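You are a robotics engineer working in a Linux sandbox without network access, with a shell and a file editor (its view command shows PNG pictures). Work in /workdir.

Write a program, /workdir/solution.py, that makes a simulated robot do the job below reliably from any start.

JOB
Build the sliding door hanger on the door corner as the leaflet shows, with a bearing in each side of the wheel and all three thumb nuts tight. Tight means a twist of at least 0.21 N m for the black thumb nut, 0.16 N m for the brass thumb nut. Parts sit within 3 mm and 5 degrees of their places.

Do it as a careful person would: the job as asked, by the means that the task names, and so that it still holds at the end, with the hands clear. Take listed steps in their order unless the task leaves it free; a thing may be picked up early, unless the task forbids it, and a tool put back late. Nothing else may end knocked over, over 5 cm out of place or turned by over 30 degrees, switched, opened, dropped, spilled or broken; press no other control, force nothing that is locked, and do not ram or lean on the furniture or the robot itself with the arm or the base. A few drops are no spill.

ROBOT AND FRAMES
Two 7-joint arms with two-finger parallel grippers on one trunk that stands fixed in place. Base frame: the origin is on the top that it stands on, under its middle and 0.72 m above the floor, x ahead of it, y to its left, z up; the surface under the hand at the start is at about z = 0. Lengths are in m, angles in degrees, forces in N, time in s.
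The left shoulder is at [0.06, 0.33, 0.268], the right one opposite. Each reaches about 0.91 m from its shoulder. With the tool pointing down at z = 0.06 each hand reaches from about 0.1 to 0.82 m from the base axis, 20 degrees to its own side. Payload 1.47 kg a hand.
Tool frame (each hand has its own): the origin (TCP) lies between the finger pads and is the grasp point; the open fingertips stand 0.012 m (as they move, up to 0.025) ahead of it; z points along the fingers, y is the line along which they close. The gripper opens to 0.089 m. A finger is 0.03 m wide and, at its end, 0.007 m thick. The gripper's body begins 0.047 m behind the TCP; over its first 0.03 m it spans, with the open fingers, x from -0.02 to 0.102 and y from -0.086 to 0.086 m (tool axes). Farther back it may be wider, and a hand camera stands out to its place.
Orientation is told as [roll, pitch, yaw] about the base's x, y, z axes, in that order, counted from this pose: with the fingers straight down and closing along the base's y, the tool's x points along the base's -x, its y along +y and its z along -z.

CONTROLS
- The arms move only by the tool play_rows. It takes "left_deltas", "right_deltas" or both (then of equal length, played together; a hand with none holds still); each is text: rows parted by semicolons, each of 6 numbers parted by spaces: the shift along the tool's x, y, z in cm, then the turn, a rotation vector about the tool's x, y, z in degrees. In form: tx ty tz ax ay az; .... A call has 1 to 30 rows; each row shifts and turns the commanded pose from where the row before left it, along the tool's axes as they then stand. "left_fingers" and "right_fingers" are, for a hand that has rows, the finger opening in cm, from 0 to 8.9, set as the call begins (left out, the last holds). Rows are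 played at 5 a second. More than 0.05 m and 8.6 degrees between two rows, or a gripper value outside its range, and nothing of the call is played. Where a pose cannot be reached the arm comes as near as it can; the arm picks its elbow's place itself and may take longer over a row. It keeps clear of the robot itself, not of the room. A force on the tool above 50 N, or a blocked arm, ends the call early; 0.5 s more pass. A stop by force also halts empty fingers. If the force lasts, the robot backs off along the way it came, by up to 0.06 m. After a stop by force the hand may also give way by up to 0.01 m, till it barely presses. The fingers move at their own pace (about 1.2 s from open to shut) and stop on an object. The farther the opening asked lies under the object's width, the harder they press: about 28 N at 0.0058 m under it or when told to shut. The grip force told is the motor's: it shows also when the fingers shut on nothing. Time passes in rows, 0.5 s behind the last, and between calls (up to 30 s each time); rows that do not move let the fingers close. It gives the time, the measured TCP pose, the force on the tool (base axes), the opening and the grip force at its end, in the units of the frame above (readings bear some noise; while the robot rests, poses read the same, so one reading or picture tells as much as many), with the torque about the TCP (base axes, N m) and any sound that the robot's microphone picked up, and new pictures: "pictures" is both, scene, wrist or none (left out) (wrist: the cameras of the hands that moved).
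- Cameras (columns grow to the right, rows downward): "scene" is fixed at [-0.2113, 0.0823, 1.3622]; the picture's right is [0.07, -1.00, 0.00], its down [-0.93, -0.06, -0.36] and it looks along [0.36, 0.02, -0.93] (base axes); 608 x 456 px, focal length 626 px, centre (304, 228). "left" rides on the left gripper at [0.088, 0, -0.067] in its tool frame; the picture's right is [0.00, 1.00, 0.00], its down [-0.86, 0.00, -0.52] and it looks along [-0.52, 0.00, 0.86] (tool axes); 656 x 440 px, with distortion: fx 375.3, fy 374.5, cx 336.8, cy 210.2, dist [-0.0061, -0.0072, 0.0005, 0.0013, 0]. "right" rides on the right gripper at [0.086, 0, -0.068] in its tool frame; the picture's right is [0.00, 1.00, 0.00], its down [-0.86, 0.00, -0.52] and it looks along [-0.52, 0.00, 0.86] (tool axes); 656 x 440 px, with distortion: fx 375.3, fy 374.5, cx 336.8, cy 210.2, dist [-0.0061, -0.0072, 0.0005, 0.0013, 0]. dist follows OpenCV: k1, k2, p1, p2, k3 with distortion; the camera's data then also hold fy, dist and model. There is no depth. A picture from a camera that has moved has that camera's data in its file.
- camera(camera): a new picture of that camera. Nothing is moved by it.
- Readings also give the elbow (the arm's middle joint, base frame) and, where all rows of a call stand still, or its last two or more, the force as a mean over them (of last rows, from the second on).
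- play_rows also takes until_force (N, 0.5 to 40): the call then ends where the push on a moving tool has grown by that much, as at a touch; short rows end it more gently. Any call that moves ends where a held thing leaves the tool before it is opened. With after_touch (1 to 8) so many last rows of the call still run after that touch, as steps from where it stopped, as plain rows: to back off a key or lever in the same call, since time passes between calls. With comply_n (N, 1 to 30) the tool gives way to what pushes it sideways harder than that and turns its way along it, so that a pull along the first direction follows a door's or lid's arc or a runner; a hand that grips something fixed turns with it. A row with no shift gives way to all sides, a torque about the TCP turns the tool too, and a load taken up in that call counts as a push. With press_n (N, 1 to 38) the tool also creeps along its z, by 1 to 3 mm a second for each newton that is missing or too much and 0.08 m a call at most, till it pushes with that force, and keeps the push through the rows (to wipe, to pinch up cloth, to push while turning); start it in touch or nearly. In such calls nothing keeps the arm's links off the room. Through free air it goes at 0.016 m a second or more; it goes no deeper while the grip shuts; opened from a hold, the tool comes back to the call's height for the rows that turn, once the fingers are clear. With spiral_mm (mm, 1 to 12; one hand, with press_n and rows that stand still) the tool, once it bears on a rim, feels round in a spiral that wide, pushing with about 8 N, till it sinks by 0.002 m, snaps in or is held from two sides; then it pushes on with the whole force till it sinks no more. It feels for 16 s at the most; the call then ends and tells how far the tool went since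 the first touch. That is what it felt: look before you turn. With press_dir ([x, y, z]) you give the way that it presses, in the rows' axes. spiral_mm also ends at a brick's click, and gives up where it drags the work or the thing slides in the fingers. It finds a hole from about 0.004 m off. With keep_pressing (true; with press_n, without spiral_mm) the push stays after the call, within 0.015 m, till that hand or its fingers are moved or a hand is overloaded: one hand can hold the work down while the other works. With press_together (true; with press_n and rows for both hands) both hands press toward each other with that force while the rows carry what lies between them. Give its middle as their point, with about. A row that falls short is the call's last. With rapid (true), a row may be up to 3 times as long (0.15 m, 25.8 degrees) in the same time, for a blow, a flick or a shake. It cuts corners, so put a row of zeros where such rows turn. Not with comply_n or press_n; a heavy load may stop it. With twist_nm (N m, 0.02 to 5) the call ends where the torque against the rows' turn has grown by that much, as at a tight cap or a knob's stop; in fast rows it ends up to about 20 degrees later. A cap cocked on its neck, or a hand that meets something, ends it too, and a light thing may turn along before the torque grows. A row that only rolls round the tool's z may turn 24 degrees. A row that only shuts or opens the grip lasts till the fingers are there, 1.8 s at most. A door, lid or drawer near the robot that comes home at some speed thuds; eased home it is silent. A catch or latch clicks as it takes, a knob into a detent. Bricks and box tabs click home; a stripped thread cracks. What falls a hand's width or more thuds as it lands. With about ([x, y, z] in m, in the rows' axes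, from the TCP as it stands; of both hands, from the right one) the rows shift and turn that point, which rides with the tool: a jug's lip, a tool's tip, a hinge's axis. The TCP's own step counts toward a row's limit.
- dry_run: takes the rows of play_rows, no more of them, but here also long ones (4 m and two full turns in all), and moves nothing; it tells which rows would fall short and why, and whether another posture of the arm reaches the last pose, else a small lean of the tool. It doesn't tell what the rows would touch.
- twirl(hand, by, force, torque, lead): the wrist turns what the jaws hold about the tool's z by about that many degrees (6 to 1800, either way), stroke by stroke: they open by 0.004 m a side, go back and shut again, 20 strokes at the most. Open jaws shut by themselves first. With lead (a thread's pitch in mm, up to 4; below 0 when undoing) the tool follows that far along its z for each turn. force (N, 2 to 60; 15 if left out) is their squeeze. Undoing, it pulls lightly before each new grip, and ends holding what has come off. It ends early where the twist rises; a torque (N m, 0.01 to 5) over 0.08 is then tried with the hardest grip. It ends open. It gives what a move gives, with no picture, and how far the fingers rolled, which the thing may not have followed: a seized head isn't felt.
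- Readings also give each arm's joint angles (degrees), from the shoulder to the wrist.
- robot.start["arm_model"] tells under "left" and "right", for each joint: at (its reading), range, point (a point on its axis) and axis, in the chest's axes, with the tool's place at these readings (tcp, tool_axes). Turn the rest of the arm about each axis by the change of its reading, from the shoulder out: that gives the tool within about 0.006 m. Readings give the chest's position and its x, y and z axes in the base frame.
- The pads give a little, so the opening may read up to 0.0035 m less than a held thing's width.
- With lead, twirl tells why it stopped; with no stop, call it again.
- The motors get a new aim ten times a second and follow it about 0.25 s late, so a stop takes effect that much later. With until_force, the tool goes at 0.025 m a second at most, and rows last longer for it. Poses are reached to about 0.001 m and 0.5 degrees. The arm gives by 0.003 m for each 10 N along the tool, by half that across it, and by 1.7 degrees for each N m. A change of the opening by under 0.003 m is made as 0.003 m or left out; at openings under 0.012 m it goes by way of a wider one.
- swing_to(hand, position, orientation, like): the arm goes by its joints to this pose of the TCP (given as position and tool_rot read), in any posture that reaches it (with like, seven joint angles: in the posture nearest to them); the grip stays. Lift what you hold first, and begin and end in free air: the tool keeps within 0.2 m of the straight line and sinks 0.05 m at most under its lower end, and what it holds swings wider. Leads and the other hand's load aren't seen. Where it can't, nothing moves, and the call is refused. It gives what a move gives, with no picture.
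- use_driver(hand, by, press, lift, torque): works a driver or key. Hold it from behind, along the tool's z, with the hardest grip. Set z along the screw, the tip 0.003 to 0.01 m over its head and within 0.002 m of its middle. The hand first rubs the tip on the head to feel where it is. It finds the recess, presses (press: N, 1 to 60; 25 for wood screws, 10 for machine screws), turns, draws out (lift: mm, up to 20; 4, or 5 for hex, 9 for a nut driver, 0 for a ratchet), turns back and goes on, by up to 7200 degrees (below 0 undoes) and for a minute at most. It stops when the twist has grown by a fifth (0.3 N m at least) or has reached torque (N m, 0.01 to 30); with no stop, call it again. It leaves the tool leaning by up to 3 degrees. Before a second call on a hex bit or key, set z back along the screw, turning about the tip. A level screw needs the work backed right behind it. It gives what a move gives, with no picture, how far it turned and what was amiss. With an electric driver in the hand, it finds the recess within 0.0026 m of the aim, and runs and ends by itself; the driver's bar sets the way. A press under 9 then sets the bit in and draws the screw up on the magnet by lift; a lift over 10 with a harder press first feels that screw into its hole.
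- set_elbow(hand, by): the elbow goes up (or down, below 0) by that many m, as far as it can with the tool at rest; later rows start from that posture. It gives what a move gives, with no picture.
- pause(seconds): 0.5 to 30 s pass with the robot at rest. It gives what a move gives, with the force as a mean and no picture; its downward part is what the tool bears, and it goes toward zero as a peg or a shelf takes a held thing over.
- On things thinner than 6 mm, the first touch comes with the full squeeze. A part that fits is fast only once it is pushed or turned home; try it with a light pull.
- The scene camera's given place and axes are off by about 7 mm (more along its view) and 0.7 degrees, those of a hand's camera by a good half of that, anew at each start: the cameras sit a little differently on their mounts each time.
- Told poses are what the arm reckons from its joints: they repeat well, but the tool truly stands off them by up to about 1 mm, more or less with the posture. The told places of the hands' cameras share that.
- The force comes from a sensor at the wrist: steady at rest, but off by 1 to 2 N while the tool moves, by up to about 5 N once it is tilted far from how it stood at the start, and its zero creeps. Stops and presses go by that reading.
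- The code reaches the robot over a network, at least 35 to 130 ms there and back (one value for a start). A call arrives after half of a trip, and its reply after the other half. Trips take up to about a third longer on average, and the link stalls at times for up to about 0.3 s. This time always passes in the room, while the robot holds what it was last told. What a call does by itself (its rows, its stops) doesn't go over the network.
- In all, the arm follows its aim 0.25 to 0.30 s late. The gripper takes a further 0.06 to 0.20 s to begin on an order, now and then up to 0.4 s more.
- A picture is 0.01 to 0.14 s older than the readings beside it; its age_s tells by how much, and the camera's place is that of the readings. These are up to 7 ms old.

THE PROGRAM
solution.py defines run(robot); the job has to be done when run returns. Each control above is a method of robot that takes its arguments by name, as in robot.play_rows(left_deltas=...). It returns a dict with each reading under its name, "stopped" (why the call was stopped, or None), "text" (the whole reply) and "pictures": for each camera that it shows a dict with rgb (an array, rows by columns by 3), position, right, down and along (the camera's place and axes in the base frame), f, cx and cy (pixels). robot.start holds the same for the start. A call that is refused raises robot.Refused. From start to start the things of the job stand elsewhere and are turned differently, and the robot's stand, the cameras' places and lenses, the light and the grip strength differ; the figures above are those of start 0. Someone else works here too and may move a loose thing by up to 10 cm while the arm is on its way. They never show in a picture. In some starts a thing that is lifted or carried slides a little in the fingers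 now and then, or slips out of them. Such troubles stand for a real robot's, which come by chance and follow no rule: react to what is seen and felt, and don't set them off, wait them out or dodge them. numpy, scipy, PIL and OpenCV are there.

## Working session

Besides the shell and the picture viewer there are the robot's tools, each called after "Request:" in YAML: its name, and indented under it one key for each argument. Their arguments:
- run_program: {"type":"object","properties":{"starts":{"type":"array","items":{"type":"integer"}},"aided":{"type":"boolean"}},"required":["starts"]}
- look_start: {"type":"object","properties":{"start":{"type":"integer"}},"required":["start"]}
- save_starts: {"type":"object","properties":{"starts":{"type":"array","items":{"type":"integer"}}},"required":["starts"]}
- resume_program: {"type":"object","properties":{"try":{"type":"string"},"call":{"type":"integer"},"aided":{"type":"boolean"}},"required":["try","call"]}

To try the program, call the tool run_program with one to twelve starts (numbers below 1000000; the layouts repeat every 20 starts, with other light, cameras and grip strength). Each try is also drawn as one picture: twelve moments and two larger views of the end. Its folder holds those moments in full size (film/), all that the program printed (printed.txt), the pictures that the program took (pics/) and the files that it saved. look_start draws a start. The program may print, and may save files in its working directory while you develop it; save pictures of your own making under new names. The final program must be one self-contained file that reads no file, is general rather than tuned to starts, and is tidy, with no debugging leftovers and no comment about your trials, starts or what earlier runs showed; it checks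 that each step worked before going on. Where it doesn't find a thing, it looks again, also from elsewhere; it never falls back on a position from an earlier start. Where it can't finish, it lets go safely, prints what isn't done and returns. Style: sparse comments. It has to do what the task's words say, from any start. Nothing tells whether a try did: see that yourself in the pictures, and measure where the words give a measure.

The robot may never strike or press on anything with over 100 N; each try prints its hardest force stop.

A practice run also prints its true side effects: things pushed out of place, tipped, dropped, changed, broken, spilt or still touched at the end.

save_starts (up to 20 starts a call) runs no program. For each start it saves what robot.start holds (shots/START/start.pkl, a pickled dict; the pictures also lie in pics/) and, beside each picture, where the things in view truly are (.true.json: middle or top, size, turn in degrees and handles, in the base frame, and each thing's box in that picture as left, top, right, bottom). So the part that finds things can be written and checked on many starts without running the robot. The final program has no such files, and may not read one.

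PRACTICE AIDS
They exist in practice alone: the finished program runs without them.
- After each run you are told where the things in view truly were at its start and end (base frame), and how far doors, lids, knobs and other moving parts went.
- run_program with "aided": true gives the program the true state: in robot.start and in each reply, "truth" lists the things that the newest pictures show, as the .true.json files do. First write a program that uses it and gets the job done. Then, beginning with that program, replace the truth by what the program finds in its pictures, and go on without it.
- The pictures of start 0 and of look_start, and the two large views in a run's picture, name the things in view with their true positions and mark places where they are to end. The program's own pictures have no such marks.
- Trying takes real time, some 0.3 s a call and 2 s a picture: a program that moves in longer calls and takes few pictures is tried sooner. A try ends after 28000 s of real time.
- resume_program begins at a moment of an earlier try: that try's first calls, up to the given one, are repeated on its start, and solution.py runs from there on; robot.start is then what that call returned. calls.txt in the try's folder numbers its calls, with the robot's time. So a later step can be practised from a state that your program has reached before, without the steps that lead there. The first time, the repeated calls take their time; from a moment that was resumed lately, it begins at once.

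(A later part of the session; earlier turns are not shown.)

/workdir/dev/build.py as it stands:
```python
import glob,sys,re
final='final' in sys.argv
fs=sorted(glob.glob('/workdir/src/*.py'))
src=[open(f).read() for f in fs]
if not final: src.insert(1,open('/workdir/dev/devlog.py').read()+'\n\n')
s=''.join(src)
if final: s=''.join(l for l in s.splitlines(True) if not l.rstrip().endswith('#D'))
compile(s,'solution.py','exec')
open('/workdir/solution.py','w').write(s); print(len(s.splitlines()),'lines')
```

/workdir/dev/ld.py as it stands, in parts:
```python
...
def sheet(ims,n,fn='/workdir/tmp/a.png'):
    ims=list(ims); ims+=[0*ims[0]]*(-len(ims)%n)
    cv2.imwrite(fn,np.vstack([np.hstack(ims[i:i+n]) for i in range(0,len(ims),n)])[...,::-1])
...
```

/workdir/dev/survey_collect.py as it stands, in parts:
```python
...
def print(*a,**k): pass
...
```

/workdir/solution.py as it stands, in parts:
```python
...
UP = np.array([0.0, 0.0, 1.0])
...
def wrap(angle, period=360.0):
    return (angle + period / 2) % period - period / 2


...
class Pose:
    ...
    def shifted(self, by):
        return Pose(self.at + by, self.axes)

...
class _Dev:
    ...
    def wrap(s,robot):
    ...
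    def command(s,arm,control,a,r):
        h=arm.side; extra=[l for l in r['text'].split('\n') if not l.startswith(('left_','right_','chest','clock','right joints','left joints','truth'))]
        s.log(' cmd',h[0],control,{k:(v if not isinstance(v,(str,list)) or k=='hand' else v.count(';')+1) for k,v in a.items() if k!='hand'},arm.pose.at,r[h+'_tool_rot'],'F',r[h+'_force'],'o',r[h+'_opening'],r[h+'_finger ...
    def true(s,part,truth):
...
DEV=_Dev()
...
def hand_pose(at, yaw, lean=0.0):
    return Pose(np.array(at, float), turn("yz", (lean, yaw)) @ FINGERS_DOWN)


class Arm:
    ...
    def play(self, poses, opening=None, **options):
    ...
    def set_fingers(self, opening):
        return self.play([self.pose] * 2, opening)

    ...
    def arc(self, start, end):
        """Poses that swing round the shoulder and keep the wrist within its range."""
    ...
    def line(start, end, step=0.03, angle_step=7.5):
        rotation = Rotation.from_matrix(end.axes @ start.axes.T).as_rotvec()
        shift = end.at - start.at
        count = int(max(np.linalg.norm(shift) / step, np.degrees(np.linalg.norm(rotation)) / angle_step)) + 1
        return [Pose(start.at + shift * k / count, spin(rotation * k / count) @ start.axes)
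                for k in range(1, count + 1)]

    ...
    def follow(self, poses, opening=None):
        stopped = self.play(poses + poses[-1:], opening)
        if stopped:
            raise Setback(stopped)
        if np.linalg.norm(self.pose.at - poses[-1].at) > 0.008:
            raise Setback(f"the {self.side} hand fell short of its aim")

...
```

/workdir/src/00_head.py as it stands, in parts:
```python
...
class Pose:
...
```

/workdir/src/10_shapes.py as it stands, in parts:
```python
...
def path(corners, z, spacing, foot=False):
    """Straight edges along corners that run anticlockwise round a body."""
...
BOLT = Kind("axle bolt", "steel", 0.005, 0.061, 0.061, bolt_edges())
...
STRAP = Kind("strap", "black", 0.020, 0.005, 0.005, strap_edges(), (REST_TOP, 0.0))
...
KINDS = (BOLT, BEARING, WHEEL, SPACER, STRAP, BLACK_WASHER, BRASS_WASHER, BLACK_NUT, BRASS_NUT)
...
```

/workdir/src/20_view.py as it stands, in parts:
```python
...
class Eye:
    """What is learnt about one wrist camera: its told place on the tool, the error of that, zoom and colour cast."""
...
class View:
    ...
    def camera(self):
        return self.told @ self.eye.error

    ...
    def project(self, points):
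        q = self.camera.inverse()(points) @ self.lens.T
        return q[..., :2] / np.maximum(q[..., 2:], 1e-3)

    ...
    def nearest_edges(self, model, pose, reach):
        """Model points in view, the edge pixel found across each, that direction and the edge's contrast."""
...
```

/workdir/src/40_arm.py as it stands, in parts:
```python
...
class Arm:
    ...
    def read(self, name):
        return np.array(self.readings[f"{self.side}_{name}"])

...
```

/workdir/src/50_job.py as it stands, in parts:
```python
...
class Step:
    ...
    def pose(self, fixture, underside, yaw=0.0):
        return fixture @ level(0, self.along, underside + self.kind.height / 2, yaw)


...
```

```bash
cd /workdir && grep -v ' cmd ' runs/013_start100/log.txt | cut -c1-200 | head -70; grep -v ' cmd ' runs/013_start101/log.txt | cut -c1-200 | sed -n 5,24p
```

```text
50 68 stock [('bearing', [0.442, -0.113, 0.004], 0, 0.81), ('spacer', [0.444, -0.227, 0.005], 0, 0.8), ('black thumb nut', [0.566, 0.332, 0.006], 0, 0.77), ('strap', [0.239, 0.22, 0.021], 2, 0.77), ('
69 114 survey right fixture [0.3999 0.0255 0.0000] 0.09 eye [-0.0001 0.0019 -0.0020] zoom 0.0005 bias [-0.0000 -0.0005 0.0000] support 0.7047
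69 114 survey left fixture [0.4005 0.0251 0.0000] -0.01 eye [-0.0015 0.0001 -0.0082] zoom 0.0016 bias [0.0002 0.0005 0.0000] support 0.7114
69 114 leaflet [0.5816 0.0633 0.0000] 0.4090
69 114 DONE 0 None real 145
72 122 dry left [0.1647 -0.1839 0.0551] [0.0000 0.0000 178.5] left hand would fall short: row 15 (row 15: the arm would meet the other arm; short by 0.011 m and 1.0 degrees; another posture of the arm
73 122 dry left [0.1647 -0.1839 0.0551] [0.0000 0.0000 188.5] left hand would fall short: row 15, 16, 17 (row 15: the arm would meet the other arm; short by 0.015 m and 1.0 degrees; another posture of
74 122 dry left [0.1647 -0.1839 0.0551] [0.0000 0.0000 168.5] left hand would fall short: row 15 (row 15: the arm would meet the other arm; short by 0.005 m and 1.0 degrees; another posture of the arm
75 122 dry left [0.1647 -0.1839 0.0551] [0.0000 0.0000 198.5] left hand would fall short: row 15, 16, 17 (row 15: the arm would meet the other arm; short by 0.017 m and 2.0 degrees; another posture of
76 122 dry left [0.1647 -0.1839 0.0551] [0.0000 0.0000 158.5] left hand would fall short: row 14, 15 (row 14: the arm would meet the other arm; short by 0.019 m and 3.0 degrees; another posture of the
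77 122 dry left [0.1647 -0.1839 0.0551] [0.0000 0.0000 208.5] left hand would fall short: row 15, 16, 17 (row 15: the arm would meet the other arm; short by 0.028 m and 2.0 degrees; another posture of
78 122 dry left [0.1647 -0.1839 0.0551] [0.0000 0.0000 148.5] left hand would fall short: row 14, 15, 16 (row 14: the arm would meet the other arm; short by 0.034 m and 5.0 degrees; another posture of
79 122 dry left [0.1647 -0.1839 0.0551] [0.0000 0.0000 218.5] left hand would fall short: row 14, 15, 16 (row 14: the arm would meet the other arm; short by 0.028 m and 2.0 degrees; another posture of
80 122 dry left [0.1647 -0.1839 0.0551] [0.0000 0.0000 138.5] left hand would fall short: row 14, 15, 16 (row 14: the arm would meet the other arm; short by 0.01 m and 1.0 degrees; another posture of 
81 122 dry left [0.1647 -0.1839 0.0551] [0.0000 0.0000 228.5] left hand would fall short: row 15, 16, 17 (row 15: the arm would meet the other arm; short by 0.021 m and 1.0 degrees; another posture of
82 122 dry left [0.1647 -0.1839 0.0551] [0.0000 0.0000 128.5] left hand would fall short: row 14, 15, 16, 17 (row 14: the arm would meet the other arm; short by 0.022 m and 3.0 degrees; another postur
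83 122 dry left [0.1647 -0.1839 0.0551] [0.0000 0.0000 238.5] left hand would fall short: row 14, 15, 16 (row 14: the arm would meet the other arm; short by 0.012 m and 1.0 degrees; another posture of
84 122 dry left [0.1647 -0.1839 0.0551] [0.0000 0.0000 118.5] left hand would fall short: row 14, 15, 16, 17 (row 14: the arm would meet the other arm; short by 0.03 m and 5.0 degrees; another posture
85 122 dry left [0.1647 -0.1839 0.0551] [0.0000 0.0000 248.5] left hand would fall short: row 15, 16, 17 (row 15: the arm would meet the other arm; short by 0.008 m and 0.0 degrees; another posture of
86 122 dry left [0.1647 -0.1839 0.0551] [0.0000 0.0000 108.5] left hand would fall short: row 14, 15, 16, 17 (row 14: the arm would meet the other arm; short by 0.03 m and 5.0 degrees; another posture
87 122 dry left [0.1647 -0.1839 0.0551] [0.0000 0.0000 258.5] left hand would fall short: row 15 (row 15: the arm would meet the other arm; short by 0.005 m and 0.0 degrees; another posture of the arm
88 122 dry left [0.1647 -0.1839 0.0551] [0.0000 0.0000 98.5] left hand would fall short: row 14, 15, 16 (row 14: the arm would meet the other arm; short by 0.07 m and 13.0 degrees; another posture of 
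89 122 dry left [0.1647 -0.1839 0.0551] [0.0000 0.0000 268.5] left hand would fall short: row 15 (row 15: the arm would meet the other arm; short by 0.01 m and 0.0 degrees; another posture of the arm 
90 122 dry left [0.1647 -0.1839 0.0551] [0.0000 0.0000 88.5] left hand would fall short: row 14, 15 (row 14: the arm would meet the other arm; short by 0.018 m and 4.0 degrees; another posture of the 
91 122 dry left [0.1647 -0.1839 0.0551] [0.0000 0.0000 278.5] left hand would fall short: row 14, 15, 16 (row 14: the arm would meet the other arm; short by 0.018 m and 0.0 degrees; another posture of
92 122 dry left [0.1647 -0.1839 0.0551] [0.0000 0.0000 78.5] left hand would fall short: row 16, 17 (row 16: the arm would meet the other arm; short by 0.009 m and 2.0 degrees; another posture of the 
93 122 dry left [0.1647 -0.1839 0.0551] [0.0000 0.0000 288.5] left hand would fall short: row 15, 16, 17 (row 15: the arm would meet the other arm; short by 0.021 m and 0.0 degrees; another posture of
94 122 dry left [0.1647 -0.1839 0.0551] [0.0000 0.0000 68.5] left hand would fall short: row 17, 18, 19 (row 17: the arm would meet the other arm; short by 0.011 m and 2.0 degrees; another posture of 
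95 122 dry left [0.1647 -0.1839 0.0551] [0.0000 0.0000 298.5] left hand would fall short: row 15, 16, 17 (row 15: the arm would meet the other arm; short by 0.019 m and 0.0 degrees; another posture of
96 122 dry left [0.1647 -0.1839 0.0551] [0.0000 0.0000 58.5] left hand would fall short: row 17, 18, 19 (row 17: the arm would meet the other arm; short by 0.011 m and 2.0 degrees; another posture of 
97 122 dry left [0.1647 -0.1839 0.0551] [0.0000 0.0000 308.5] left hand would fall short: row 15, 16, 17 (row 15: the arm would meet the other arm; short by 0.018 m and 0.0 degrees; another posture of
98 122 dry left [0.1647 -0.1839 0.0551] [0.0000 0.0000 48.5] left hand would fall short: row 18, 19 (row 18: the arm would meet the other arm; short by 0.019 m and 4.0 degrees; another posture of the 
99 122 dry left [0.1647 -0.1839 0.0551] [0.0000 0.0000 318.5] left hand would fall short: row 14, 15, 16 (row 14: the arm would meet the other arm; short by 0.02 m and 0.0 degrees; another posture of 
100 122 dry left [0.1647 -0.1839 0.0551] [0.0000 0.0000 38.5] left hand would fall short: row 18, 19 (row 18: the arm would meet the other arm; short by 0.026 m and 6.0 degrees; another posture of the
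101 122 dry left [0.1647 -0.1839 0.0551] [0.0000 0.0000 328.5] left hand would fall short: row 15, 16, 17 (row 15: the arm would meet the other arm; short by 0.019 m and 1.0 degrees; another posture o
102 122 dry left [0.1647 -0.1839 0.0551] [0.0000 0.0000 28.5] left hand would fall short: row 19 (row 19: the arm would meet the other arm; short by 0.028 m and 7.0 degrees; another posture of the arm
105 134 dry right [0.1657 -0.1827 0.0569] [0.0000 -8.0 175.7] every row is in reach
105 134 grasp axle bolt [0.1647 -0.1839 0.0304] right 230 -8 0.0240 cost 85.5 32
107 140 confirm axle bolt v107 score 0.60 moved [-0.3, -0.1, -0.0] tilt 0.0 err [-0.6  0.   0.4] tilt 0 dyaw -0.4
109 141 confirm axle bolt v109 score 0.59 moved [0.1, -0.1, -0.1] tilt 0.0 err [-0.6 -0.1  0.2] tilt 0 dyaw 0.5
118 155 held axle bolt v118 score 0.57 moved [-0.5, -0.0, 0.3] tilt 0.7 err [-0.7 -0.2 -0. ] tilt 0 dyaw 2.1
120 157 dry right [0.2408 -0.1389 0.0577] [0.0486 -7.4 187.0] every row is in reach
125 168 dry right [0.2398 -0.1394 0.0551] [0.0000 0.0000 183.3] every row is in reach
125 168 grasp axle bolt [0.2398 -0.1394 0.0305] right 230 0 0.0240 cost 7.5 1
127 170 confirm axle bolt v127 score 0.61 moved [0.7, 0.8, -0.1] tilt 0.0 err [0.5 0.4 0.4] tilt 0 dyaw -0.9
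129 172 confirm axle bolt v129 score 0.57 moved [-0.2, 0.1, -0.2] tilt 0.0 err [0.3 0.6 0.3] tilt 0 dyaw -2.3
138 186 held axle bolt v138 score 0.46 moved [-0.6, -0.0, 0.0] tilt 0.6 err [-0.2  0.  -0.2] tilt 0 dyaw -0.9
140 189 held axle bolt v140 score 0.36 moved [0.2, -0.1, 0.4] tilt 0.9 err [-1.  -0.1 -1. ] tilt 1 dyaw -0.8
146 198 entry axle bolt under -0.0056 off [-0.0004 -0.0002]
146 198 lower axle bolt short -0.0006 off [-0.0004 -0.0002]
149 201 seated axle bolt v149 score 0.62 moved [-0.3, -0.3, -1.0] tilt 0.0 err [-0.4  0.2 -1.5] tilt 0 dyaw -0.9
149 201 DONE 1 axle bolt real 299
150 201 dry right [0.4422 -0.1128 0.0271] [0.0000 0.0000 180.4] every row is in reach
150 201 grasp bearing [0.4422 -0.1128 0.0039] right 210 0 0.0400 cost 7.5 1
152 205 confirm bearing v152 score 0.85 moved [-0.2, -0.4, 0.1] tilt 0.0 err [-0.  -0.2 -0. ] tilt 0
154 206 confirm bearing v154 score 0.69 moved [-0.0, 0.0, 0.1] tilt 0.0 err [-0.1 -0.2  0.1] tilt 0
163 218 held bearing v163 score 0.76 moved [-0.1, -0.1, -0.4] tilt 0.2 err [ 0.1 -0.3  0.9] tilt 0
165 221 held bearing v165 score 0.80 moved [0.2, -0.0, -0.2] tilt 0.4 err [-0.5  0.1  1.1] tilt 1
171 229 entry bearing under -0.0069 off [0.0003 -0.0004]
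173 235 lower bearing short 0.0007 off [0.0005 -0.0007]
176 238 seated bearing v176 score 0.59 moved [0.4, -0.5, 0.3] tilt 0.0 err [ 0.3  0.  -0.2] tilt 0
176 238 DONE 2 bearing real 349
178 240 dry right [0.2122 -0.0062 0.0254] [0.0000 0.0000 175.2] every row is in reach
178 240 grasp wheel [0.2122 -0.0062 0.0113] right 240 0 0.0720 cost 7.5 1
180 244 confirm wheel v180 score 0.52 moved [-0.5, 0.4, -0.1] tilt 0.0 err [-0.3  1.2  0.2] tilt 0
182 246 confirm wheel v182 score 0.42 moved [0.1, 0.1, -0.0] tilt 0.0 err [-0.3  1.2  0.2] tilt 0
182 246 SETBACK wheel it is not where it was seen
189 255 stock [('strap', [0.238, 0.221, 0.021], 2, 0.83), ('bearing', [0.102, 0.029, 0.004], 0, 0.8), ('wheel', [0.212, -0.006, 0.012], 0, 0.69), ('spacer', [0.443, -0.227, 0.005], 0, 0.64)]
190 255 dry right [0.2120 -0.0064 0.0264] [0.0000 0.0000 175.2] every row is in reach
190 255 grasp wheel [0.2120 -0.0064 0.0123] right 240 0 0.0720 cost 7.5 1
68 110 DONE 0 None real 136
69 110 dry right [0.1932 -0.1383 0.0554] [0.0000 0.0000 184.8] every row is in reach
69 110 grasp axle bolt [0.1932 -0.1383 0.0308] right 240 0 0.0240 cost 7.5 1
71 117 confirm axle bolt v71 score 0.54 moved [-0.2, 0.4, -0.0] tilt 0.0 err [-0.   1.1  0.8] tilt 0 dyaw -0.3
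73 118 confirm axle bolt v73 score 0.52 moved [0.1, 0.1, -0.1] tilt 0.0 err [0.1 1.2 0.7] tilt 0 dyaw -1.3
82 132 held axle bolt v82 score 0.33 moved [-0.7, -0.0, 0.0] tilt 0.3 err [ 0.1  0.4 -0.4] tilt 0 dyaw -0.9
84 135 held axle bolt v84 score 0.28 moved [0.1, -0.0, -0.0] tilt 0.1 err [ 0.4  0.9 -0.2] tilt 1 dyaw -0.7
90 142 entry axle bolt under -0.0022 off [-0.0001 0.0001]
91 160 spiral axle bolt under -0.0076 off [-0.0022 0.0006]
91 160 lower axle bolt short -0.0026 off [-0.0022 0.0006]
93 163 SETBACK axle bolt the right hand fell short of its aim
99 171 stock [('bearing', [0.337, -0.24, 0.004], 0, 0.79), ('strap', [0.217, 0.049, 0.021], 1, 0.78), ('spacer', [0.405, -0.252, 0.005], 0, 0.74), ('wheel', [0.473, -0.254, 0.011], 0, 0.73), ('axle bo
99 171 SETBACK axle bolt no hand can get at it
146 244 stock [('bearing', [0.337, -0.239, 0.004], 0, 0.82), ('bearing', [0.375, -0.339, 0.003], 0, 0.81), ('spacer', [0.696, -0.416, 0.014], 83, 0.78), ('spacer', [0.405, -0.252, 0.005], 0, 0.76), ('
149 280 dry right [0.7018 -0.4444 0.0645] [0.0000 0.0000 113.6] every row is in reach
149 280 grasp axle bolt [0.7018 -0.4444 0.0166] right 103.5 0 0.0240 cost 148.7 1
151 285 confirm axle bolt v151 score 0.07 moved [3.7, 5.1, -0.0] tilt 85.4 err [ 305.5 -364.2  -27.4] tilt 0 dyaw -15.2
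151 285 SETBACK axle bolt it is not where it was seen
157 293 stock [('wheel', [0.473, -0.254, 0.011], 0, 0.79)]
157 293 stock [('axle bolt', [0.49, -0.624, 0.004], 90, 0.55), ('axle bolt', [0.762, -0.388, 0.022], 86, 0.46), ('axle bolt', [0.565, -0.623, 0.004], 87, 0.43), ('axle bolt', [0.476, -0.28, 0.005], 82
```

```bash
cd /workdir && awk '$1>=85 && $1<=94' runs/013_start101/log.txt | grep cmd | cut -c1-520; grep -v ' cmd \| dry \|stock' runs/013_start100/log.txt | sed -n 33,60p | cut -c1-130; head -3 runs/013_start100/calls.txt; ls runs/013_start100/pics | head -8 | tr '\n' ' '; ls runs/013_start100/v0* | head -4
```

```text
85 136  cmd r play_rows {'right_deltas': 3} [0.4002 -0.0743 0.0763] [-0.5, 0.1, -173.5] F [0.1, 0.0, -0.6] o 0.0096 21.3 j [28, 6, 9, 138, -1, 36, 31]  
86 137  cmd r play_rows {'right_deltas': 2} [0.4014 -0.0739 0.0771] [-0.1, 0.3, -173.5] F [0.3, 0.0, -0.6] o 0.0096 20.5 j [28, 6, 9, 137, -2, 36, 32]  
87 138  cmd r play_rows {'right_deltas': 2} [0.4000 -0.0742 0.0763] [-0.1, 0.3, -173.0] F [0.2, 0.1, -0.5] o 0.0096 21.0 j [28, 6, 9, 138, -2, 36, 31]  
88 139  cmd r play_rows {'right_deltas': 2} [0.4010 -0.0737 0.0764] [-0.1, 0.3, -173.5] F [0.1, 0.1, -0.6] o 0.0096 21.2 j [28, 6, 9, 138, -2, 36, 32]  
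89 140  cmd r play_rows {'right_deltas': 2} [0.4010 -0.0737 0.0764] [-0.1, 0.3, -173.5] F [0.1, 0.0, -0.6] o 0.0096 21.0 j [28, 6, 9, 138, -2, 36, 32]  
90 142  cmd r play_rows {'right_deltas': 10, 'until_force': 3} [0.4006 -0.0739 0.0713] [-0.1, 0.3, -173.5] F [0.1, 0.1, -0.6] o 0.0096 21.3 j [28, 7, 9, 138, -2, 35, 32] STOP stopped in row 7 (right hand): the force on the tool changed by as much as was asked; the commanded pose now lies on the row's line, as far along as the tool got
91 160  cmd r play_rows {'right_deltas': 2, 'press_n': 8, 'spiral_mm': 3} [0.3985 -0.0734 0.0659] [0.0, 0.9, -173.7] F [5.5, -7.0, 8.0] o 0.0096 20.8 j [28, 7, 9, 139, -3, 33, 33]  the right tool went since the first touch: [-0.0025, 0.0002, -0.0025]
92 161  cmd r play_rows {'right_deltas': 2, 'right_fingers': 1.96} [0.3986 -0.0737 0.0659] [0.0, 0.9, -173.7] F [0.1, 0.1, -0.1] o 0.0195 0.1000 j [28, 7, 9, 139, -3, 33, 33]  
93 163  cmd r play_rows {'right_deltas': 7} [0.3926 -0.0709 0.1352] [-0.3, 0.3, -173.8] F [0.1, 0.1, 0.1] o 0.0195 0.1000 j [28, -2, 10, 136, 1, 46, 31]  
94 168  cmd r play_rows {'right_deltas': 13, 'right_fingers': 8.9} [0.4000 -0.0743 0.2506] [-0.2, -0.1, 116.8] F [0.2, 0.1, -0.2] o 0.0889 0.0000 j [23, -10, 13, 123, 2, 66, 98]  
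194 265 confirm wheel v194 score 0.54 moved [0.6, 0.2, 0.2] tilt 0.0 err [0.8 2.  1.7] tilt 0
199 274 held wheel v199 score 0.40 moved [-1.2, -0.1, 1.2] tilt 0.6 err [-0.6  0.4  0.6] tilt 0
201 278 held wheel v201 score 0.53 moved [-0.6, -0.0, 0.5] tilt 0.7 err [ 0.1  0.7 -0.6] tilt 0
207 286 entry wheel under -0.0066 off [0.0001 0.0006]
209 293 lower wheel short -0.0007 off [-0.0002 0.0000]
212 296 seated wheel v212 score 0.32 moved [0.0, -0.1, 0.2] tilt 0.0 err [-0.1  0.5  0.7] tilt 0
212 296 DONE 3 wheel real 428
214 297 grasp bearing [0.1021 0.0293 0.0041] right 220 0 0.0400 cost 8.5 1
216 302 confirm bearing v216 score 0.83 moved [-0.3, 0.0, 0.1] tilt 0.0 err [-0.1  0.3  0.2] tilt 0
218 303 confirm bearing v218 score 0.74 moved [-0.1, -0.1, 0.1] tilt 0.0 err [-0.3  0.2  0.3] tilt 0
224 312 held bearing v224 score 0.79 moved [0.3, -0.1, -0.1] tilt 0.3 err [-0.7 -0.2  0.4] tilt 0
226 315 held bearing v226 score 0.82 moved [0.1, -0.0, -0.2] tilt 0.2 err [-0.1  0.6  1.1] tilt 0
232 323 entry bearing under -0.0076 off [-0.0004 0.0001]
234 329 lower bearing short -0.0001 off [0.0004 -0.0002]
237 332 seated bearing v237 score 0.63 moved [0.4, -0.4, 0.2] tilt 0.0 err [0.3 0.1 0.2] tilt 0
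237 332 DONE 4 bearing real 478
238 332 grasp spacer [0.4434 -0.2270 0.0049] right 200 0 0.0320 cost 7.5 1
240 336 confirm spacer v240 score 0.75 moved [0.4, -0.6, 0.1] tilt 0.0 err [ 0.8  0.4 -0.1] tilt 0
242 337 confirm spacer v242 score 0.30 moved [-0.4, -0.2, 0.1] tilt 0.0 err [0.4 0.2 0. ] tilt 0
242 337 SETBACK spacer it is not where it was seen
250 348 grasp spacer [0.4438 -0.2275 0.0043] right 190 0 0.0320 cost 7.5 1
252 355 confirm spacer v252 score 0.52 moved [-0.4, -0.2, 0.1] tilt 0.0 err [ 0.4  0.3 -0.6] tilt 0
254 356 confirm spacer v254 score 0.10 moved [-0.1, 0.2, 0.1] tilt 0.0 err [ 0.3  0.4 -0.5] tilt 0
254 356 SETBACK spacer it is not where it was seen
262 366 grasp spacer [0.4437 -0.2275 0.0045] right 190 0 0.0320 cost 7.5 1
264 374 confirm spacer v264 score 0.54 moved [-0.5, 0.1, 0.1] tilt 0.0 err [ 0.2  0.6 -0.5] tilt 0
266 376 confirm spacer v266 score 0.11 moved [0.2, -0.0, 0.1] tilt 0.0 err [ 0.4  0.5 -0.4] tilt 0
266 376 SETBACK spacer it is not where it was seen
1 0.1 s camera
2 0.2 s camera
3 5.8 s swing_to
000_left.json 000_left.png 000_right.json 000_right.png 000_scene.json 000_scene.png 001_right.json 001_right.png runs/013_start100/v0006.pkl
runs/013_start100/v0008.pkl
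runs/013_start100/v0010.pkl
runs/013_start100/v0012.pkl
```

```bash
cd /workdir && tail -2 runs/013_start100/calls.txt; tail -1 runs/013_start100/log.txt | cut -c1-60; cat >> dev/ld.py <<'E'
KN={k.name:k for k in KINDS}
def runview(run,n,state=None):
    d='/workdir/runs/'+run
    S=pickle.load(open(d+'/state00.pkl','rb')); m=pickle.load(open(d+'/v%04d.pkl'%n,'rb')); A=S['arms'][m['side']]
    eye=Eye(Pose(*A['mount'])); eye.error=Pose(*A['error']); eye.zoom=A['zoom']; eye.cast=A['cast']
    pic=dict(m['meta']); pic['rgb']=cv2.imread(d+'/pics/%03d_%s.png'%(n,m['side']))[...,::-1].copy()
    v=View(pic,eye,m['opening'],Pose(*A['fixture'])); v.truth=m['truth']; v.n=n; return v
def runfits(run):
    for f in sorted(glob.glob('/workdir/runs/%s/f0*.pkl'%run)+glob.glob('/workdir/runs/%s/f1*.pkl'%run)):
        tag,name,a,b=pickle.load(open(f,'rb')); yield int(f[-8:-4]),tag,KN[name],Pose(*a),Pose(*b)
def crop(v,kind,pose,size=330,label='',half=None):
    c=v.project(pose.at); half=half or int(max(kind.radius*1.5,0.036*(kind is BOLT),0.09*(kind is STRAP))*375/np.linalg.norm(v.camera.at-pose.at))+6
    k=size/2/half; M=np.array([[k,0,size/2-k*c[0]],[0,k,size/2-k*c[1]]])
    im=cv2.warpAffine(np.clip(v.image,0,255)/255,M,(size,size),flags=cv2.INTER_CUBIC); im=(np.clip(im,0,1)**0.65*255).astype(np.uint8)
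    pts,found,ac,con=v.nearest_edges(kind.edges,pose,2)
    for q in v.project(pts)@M[:,:2].T+M[:,2]: cv2.circle(im,(int(q[0]*16),int(q[1]*16)),18,(255,0,0),-1,cv2.LINE_AA,4)
    cv2.putText(im,label,(3,14),0,0.45,(0,0,255),1); return im
E
cat > tmp/v2.py <<'E'
exec(open('/workdir/dev/ld.py').read())
run=sys.argv[1]; ns=list(map(int,sys.argv[2:])); F={f[0]:f for f in runfits(run)}
sheet([crop(runview(run,n),F[n][2],F[n][3],label='%d %s'%(n,F[n][1])) for n in ns],4)
E
python tmp/v2.py 013_start100 182 194 199 212 240 242 254 176 129 138 140 149
```

```text
327 473.9 s play_rows
328 478.4 s play_rows
328 478  cmd r play_rows {'right_deltas': 13, 'right_fingers[ WARN:0@0.307] global loadsave.cpp:275 findDecoder imread_('/workdir/runs/013_start100/pics/182_right.png'): can't open/read file: check file path/integrity
Traceback (most recent call last):
  File "/workdir/tmp/v2.py", line 3, in <module>
    sheet([crop(runview(run,n),F[n][2],F[n][3],label='%d %s'%(n,F[n][1])) for n in ns],4)
                ~~~~~~~^^^^^^^
  File "<string>", line 54, in runview
TypeError: 'NoneType' object is not subscriptable
```

View /workdir/tmp/a.png

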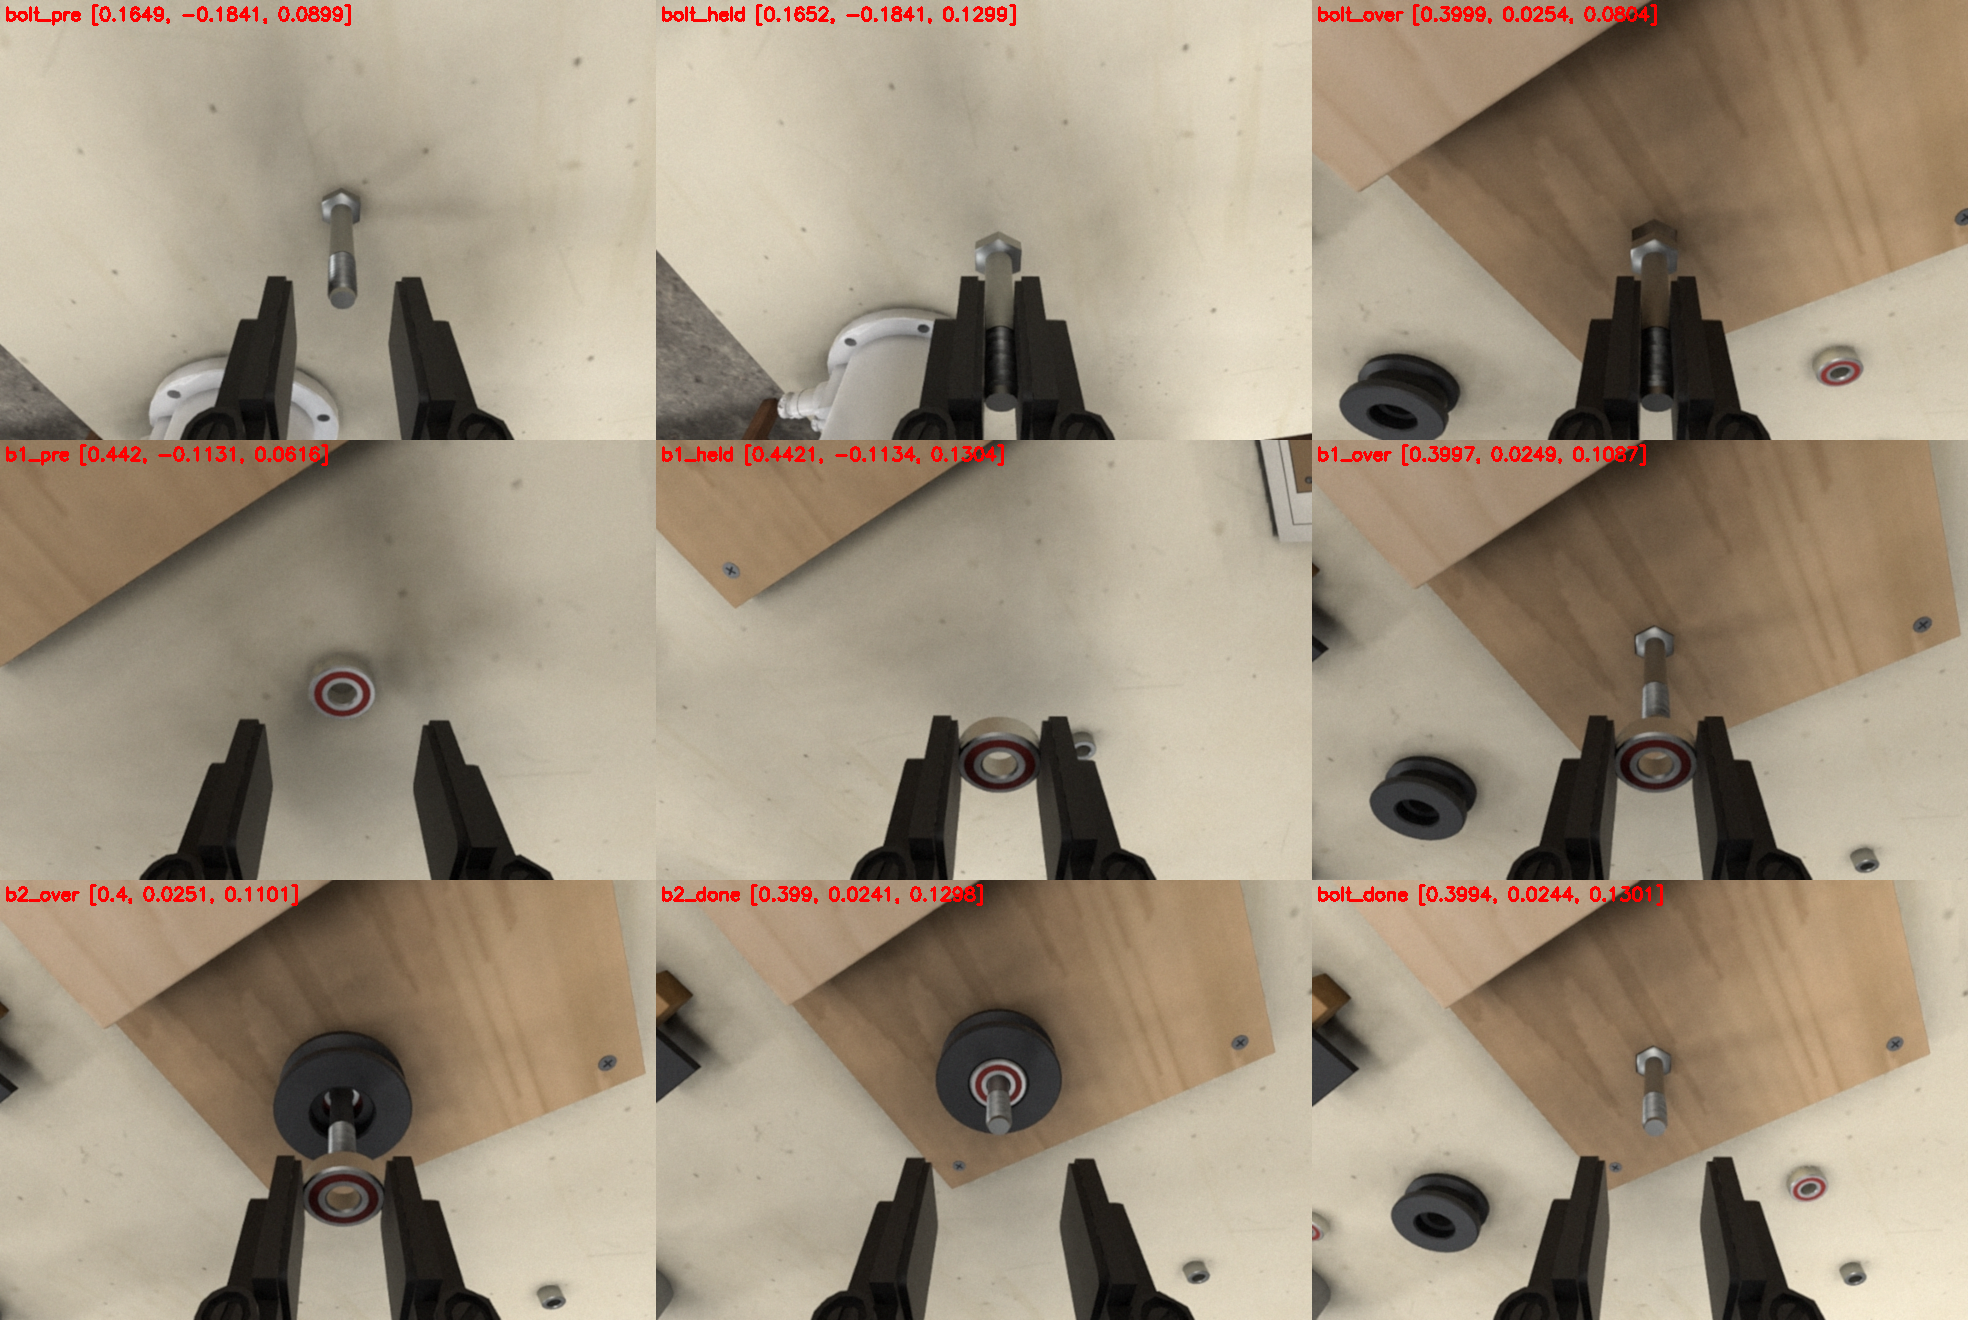

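```bash
cd /workdir && ls runs/013_start100/pics/*.png | wc -l; ls runs/013_start100/v*.pkl | wc -l; ls runs/013_start100/pics/*.png | tail -3;  ls runs/013_start100/pics/*.png | sed -n 4,9p
```

```text
100
95
runs/013_start100/pics/360_right.png
runs/013_start100/pics/363_right.png
runs/013_start100/pics/365_right.png
runs/013_start100/pics/001_right.png
runs/013_start100/pics/002_left.png
runs/013_start100/pics/008_right.png
runs/013_start100/pics/010_right.png
runs/013_start100/pics/013_right.png
runs/013_start100/pics/015_right.png
```

```bash
cd /workdir && python - <<'E'
p='dev/ld.py'; s=open(p).read()
s=s.replace("cv2.imread(d+'/pics/%03d_%s.png'%(n,m['side']))","cv2.imread(picfile(d,n))")
s+='''
def picfile(d,n):
    import os
    num=lambda f:int(os.path.basename(f).lstrip('v').split('_')[0].split('.')[0])
    P=sorted([f for f in glob.glob(d+'/pics/*.png') if num(f)>0],key=num); V=sorted(map(num,glob.glob(d+'/v*.pkl')))
    return P[V.index(n)+2]
'''
open(p,'w').write(s)
E
python tmp/v2.py 013_start100 182 194 199 212 240 242 254 176 129 138 140 149 && echo ok
```

```text
ok
```

View /workdir/tmp/a.png

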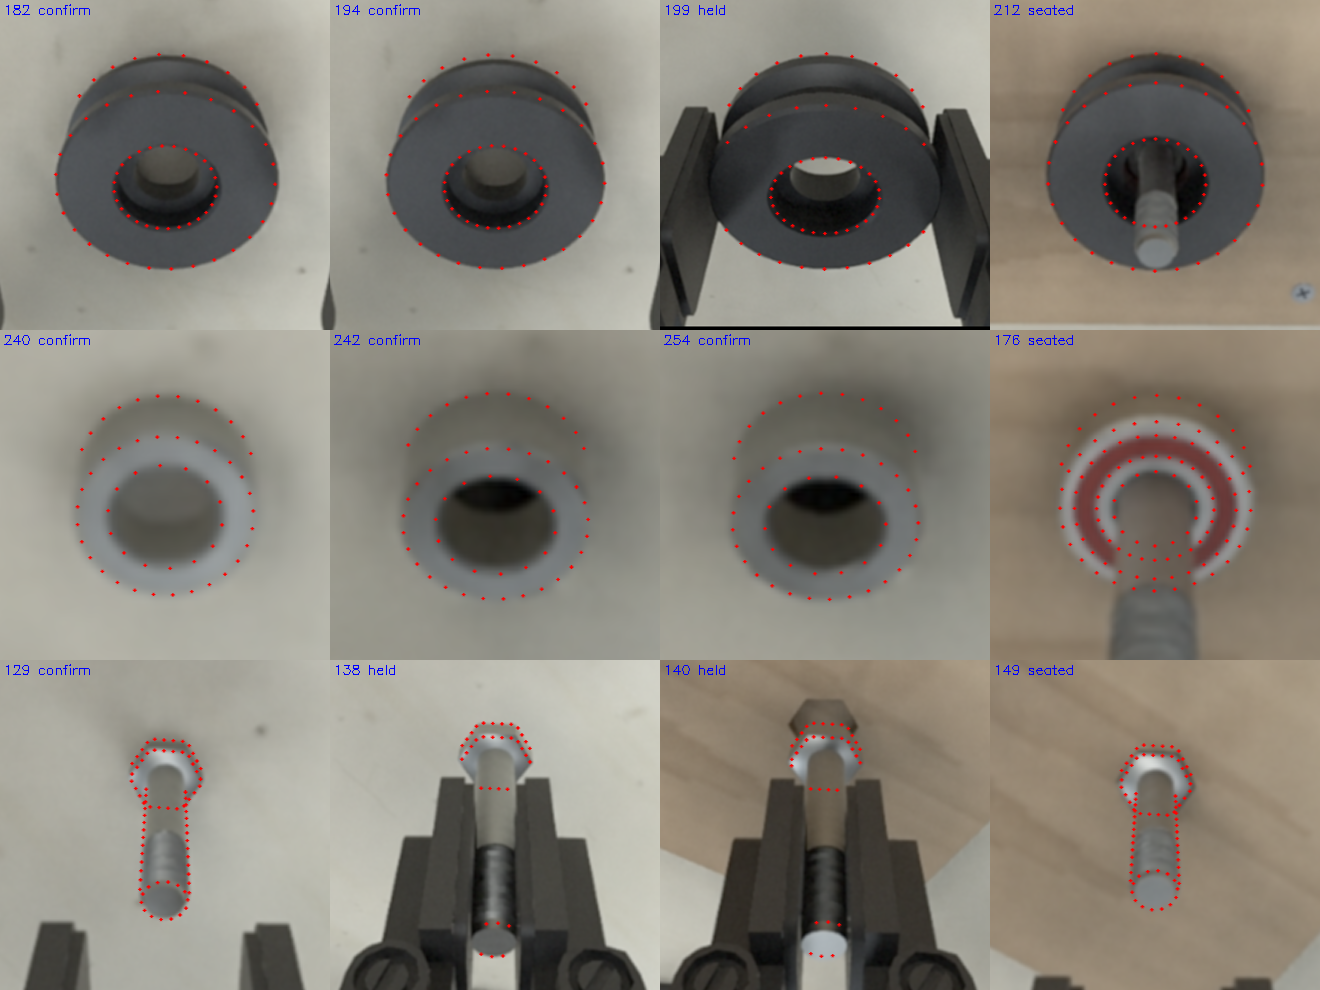

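```bash
cd /workdir && python dev/build.py && cat >> solution.py <<'E'
def run(robot):
    robot=DEV.wrap(robot)
    a=Arm(robot,'right',dict(robot.start))
    def rep(t): print(t,np.round(a.pose.at*1e3,1),a.read('tool_rot'),a.read('force'),a.read('torque'),a.opening)
    rep('start')
    a.play([a.pose]*3); rep('still')
    a.set_fingers(0.03); rep('open')
    a.play([a.pose]*5); rep('still')
    for k in range(3):
        a.play([a.pose.shifted(UP*0.001)]); rep('up1')
    for k in range(3):
        a.play([a.pose.shifted(UP*0.01)]); rep('up10')
    a.play(a.line(a.pose,a.pose.shifted(UP*0.04),0.01)); rep('up40')
E
```

```text
1406 lines
```

Request:
resume_program:
  try: "013_start101"
  call: 91
  aided: true

```text
start 101: the program ran to its end; ended at 170 s after 11 calls; force stops 0; side effects: none; picture: runs/014_start101/film.png
truly, at the start (base frame, m): axle bolt middle [0.193, -0.139, 0.03], turned 144.0 degrees; ball bearing middle [0.374, -0.34, 0.004], turned -151.0 degrees; ball bearing middle [0.337, -0.24, 0.004], turned -112.0 degrees; grooved wheel middle [0.473, -0.254, 0.011], turned -102.0 degrees; steel spacer middle [0.405, -0.252, 0.005], turned 67.0 degrees; hanger strap middle [0.217, 0.048, 0.021], turned -94.0 degrees; black washer middle [0.36, 0.39, 0.024], turned -90.0 degrees; black washer middle [0.36, 0.33, 0.024], turned -90.0 degrees; brass washer middle [0.36, 0.27, 0.024], turned -90.0 degrees; black thumb nut middle [0.228, 0.348, 0.006], turned 165.0 degrees; black thumb nut middle [0.554, 0.413, 0.006], turned 154.0 degrees; brass thumb nut middle [0.294, 0.19, 0.006], turned -159.0 degrees; strap rest middle [0.217, 0.047, 0.009], turned -94.0 degrees; washer board middle [0.4, 0.33, 0.014], turned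 -90.0 degrees; leaflet middle [0.673, 0.104, 0.133], turned -93.0 degrees
truly, at the end (base frame, m): axle bolt middle [0.4, -0.075, 0.044], turned 90.0 degrees; ball bearing middle [0.337, -0.24, 0.004], turned -112.0 degrees; grooved wheel middle [0.473, -0.254, 0.011], turned -102.0 degrees; steel spacer middle [0.405, -0.252, 0.005], turned 67.0 degrees; hanger strap middle [0.217, 0.048, 0.021], turned -94.0 degrees; black washer middle [0.36, 0.39, 0.024], turned -90.0 degrees; black washer middle [0.36, 0.33, 0.024], turned -90.0 degrees; brass washer middle [0.36, 0.27, 0.024], turned -90.0 degrees; black thumb nut middle [0.228, 0.348, 0.006], turned 165.0 degrees; black thumb nut middle [0.554, 0.413, 0.006], turned 154.0 degrees; brass thumb nut middle [0.294, 0.19, 0.006], turned -159.0 degrees; strap rest middle [0.217, 0.047, 0.009], turned -94.0 degrees; leaflet middle [0.673, 0.104, 0.133], turned -93.0 degrees; washer board middle [0.4, 0.33, 0.014], turned -90.0 degrees; tape measure middle [0.73, 0.5, 0.033], turned -101.0 degrees
start [398.3 -74.3  65.6] [   0.     0.9 -173.7] [ 5.5 -7.   8. ] [-0.35 -0.18  0.02] 0.0096
still [398.3 -74.3  65.6] [   0.     0.9 -173.7] [ 5.5 -6.9  7.8] [-0.35 -0.17  0.01] 0.0096
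open [398.5 -74.7  65.6] [   0.     0.9 -173.7] [0.1 0.1 0. ] [-0.01  0.01  0.  ] 0.0296
still [398.5 -74.6  65.7] [   0.     0.9 -173.7] [ 0.2  0.2 -0.1] [-0.03  0.02  0.  ] 0.0296
up1 [392.4 -71.   61.2] [  -0.3    0.2 -173.7] [0.2 0.1 0. ] [-0.02  0.03  0.  ] 0.0296
up1 [393.5 -70.6  62.2] [  -0.3    0.3 -173.7] [0.4 0.3 0.1] [-0.03  0.04  0.01] 0.0296
up1 [392.8 -70.9  63.3] [  -0.3    0.3 -173.7] [0.1 0.2 0. ] [-0.04  0.    0.01] 0.0296
up10 [392.9 -70.7  73.6] [  -0.3    0.3 -173.7] [0.2 0.  0. ] [-0.01  0.03  0.  ] 0.0296
up10 [393.  -70.4  83.2] [  -0.3    0.2 -173.7] [ 0.1  0.2 -0.1] [-0.03  0.   -0.01] 0.0296
up10 [392.4 -70.9  92.8] [  -0.3    0.2 -173.7] [ 0.1  0.1 -0.2] [-0.02  0.03  0.  ] 0.0296
up40 [392.5 -70.7 133.2] [  -0.3    0.2 -173.8] [ 0.   0.2 -0.1] [-0.03  0.    0.  ] 0.0296
```

```bash
cd /workdir && python dev/build.py && cat >> solution.py <<'E'
def run(robot):
    robot=DEV.wrap(robot)
    a=Arm(robot,'right',dict(robot.start))
    def rep(t): print(t,np.round(a.pose.at*1e3,1),a.read('tool_rot'),a.read('force'),a.read('torque'),a.opening,a.readings['stopped'])
    rep('start')
    a.play([a.pose]*4,comply_n=1); rep('comply')
    a.play([a.pose]*4,comply_n=1); rep('comply')
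    a.set_fingers(0.03); rep('open')
    for k in range(2):
        a.play([a.pose.shifted(UP*0.001)]); rep('up1')
    a.play(a.line(a.pose,a.pose.shifted(UP*0.04),0.01)); rep('up40')
    for k in range(3):
        T=hand_pose((0.4,-0.075+0.1*k,0.125),180)
        a.follow(a.arc(a.pose,hand_pose((0.3,-0.2,0.14),150))); a.follow(a.arc(a.pose,T.shifted(UP*0.015))); 
        out=[]
        for z in (0.010,0.007,0.0045,0.0025,0.0,-0.006):
            a.play(a.line(a.pose,Pose(T.at+UP*z,a.pose.axes),0.001 if z<0 else 0.002)); out.append(np.round((a.pose.at-T.at-UP*z)*1e3,1).tolist())
        print(out,a.read('tool_rot'))
E
```

```text
1406 lines
```

Request:
resume_program:
  try: "013_start101"
  call: 91
  aided: true

```text
start 101: the program ran to its end; ended at 200 s after 31 calls; force stops 0; side effects: none; picture: runs/015_start101/film.png
truly, at the start (base frame, m): axle bolt middle [0.193, -0.139, 0.03], turned 144.0 degrees; ball bearing middle [0.374, -0.34, 0.004], turned -151.0 degrees; ball bearing middle [0.337, -0.24, 0.004], turned -112.0 degrees; grooved wheel middle [0.473, -0.254, 0.011], turned -102.0 degrees; steel spacer middle [0.405, -0.252, 0.005], turned 67.0 degrees; hanger strap middle [0.217, 0.048, 0.021], turned -94.0 degrees; black washer middle [0.36, 0.39, 0.024], turned -90.0 degrees; black washer middle [0.36, 0.33, 0.024], turned -90.0 degrees; brass washer middle [0.36, 0.27, 0.024], turned -90.0 degrees; black thumb nut middle [0.228, 0.348, 0.006], turned 165.0 degrees; black thumb nut middle [0.554, 0.413, 0.006], turned 154.0 degrees; brass thumb nut middle [0.294, 0.19, 0.006], turned -159.0 degrees; strap rest middle [0.217, 0.047, 0.009], turned -94.0 degrees; washer board middle [0.4, 0.33, 0.014],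 turned -90.0 degrees; leaflet middle [0.673, 0.104, 0.133], turned -93.0 degrees
truly, at the end (base frame, m): grooved wheel middle [0.473, -0.254, 0.011], turned -102.0 degrees; hanger strap middle [0.217, 0.048, 0.021], turned -94.0 degrees; black washer middle [0.36, 0.39, 0.024], turned -90.0 degrees; black washer middle [0.36, 0.33, 0.024], turned -90.0 degrees; brass washer middle [0.36, 0.27, 0.024], turned -90.0 degrees; black thumb nut middle [0.228, 0.348, 0.006], turned 165.0 degrees; black thumb nut middle [0.554, 0.413, 0.006], turned 154.0 degrees; brass thumb nut middle [0.294, 0.19, 0.006], turned -159.0 degrees; strap rest middle [0.217, 0.047, 0.009], turned -94.0 degrees; washer board middle [0.4, 0.33, 0.014], turned -90.0 degrees; leaflet middle [0.673, 0.104, 0.133], turned -93.0 degrees; tape measure middle [0.73, 0.5, 0.033], turned -101.0 degrees
start [398.3 -74.3  65.6] [   0.     0.9 -173.7] [ 5.5 -7.   8. ] [-0.35 -0.18  0.02] 0.0096 None
comply [398.2 -74.2  65.6] [ 1.000e-01  1.000e+00 -1.741e+02] [ 5.2 -6.9  7.9] [-0.35 -0.19  0.03] 0.0096 None
comply [398.2 -74.2  65.6] [ 1.000e-01  1.000e+00 -1.741e+02] [ 5.3 -6.9  7.8] [-0.33 -0.17  0.03] 0.0096 None
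open [398.4 -74.5  65.7] [   0.2    1.  -174.1] [ 0.   0.1 -0.1] [-0.01  0.01  0.  ] 0.0296 None
up1 [392.8 -70.7  61.6] [  -0.5    0.4 -173.8] [0.4 0.  0.3] [0.   0.03 0.  ] 0.0296 None
up1 [392.6 -71.   62.3] [  -0.5    0.4 -173.8] [0.2 0.  0.1] [-0.01  0.02  0.01] 0.0296 None
up40 [392.6 -70.5 103.2] [  -0.5    0.4 -173.8] [-0.1  0.1 -0.2] [-0.02 -0.02  0.  ] 0.0296 None
[[0.1, -0.1, 0.0], [-0.2, -0.3, 0.4], [0.2, -0.1, 0.2], [0.2, 0.0, -0.3], [-0.2, 0.0, 0.0], [-0.1, 0.0, -0.5]] [ 1.000e-01  2.000e-01 -1.799e+02]
[[-0.4, 0.7, 0.2], [0.7, -1.1, 0.4], [0.1, 0.3, -0.4], [-0.8, -0.1, 0.1], [0.1, 0.3, -0.2], [0.1, -0.2, -0.3]] [-1.0e-01  0.0e+00 -1.8e+02]
[[0.3, -0.8, 0.2], [-0.6, 0.4, 0.2], [0.8, 0.0, -0.2], [-0.9, 0.3, -0.4], [0.7, -0.2, 0.4], [0.1, -0.2, -0.0]] [-1.000e-01  1.000e-01 -1.797e+02]
```

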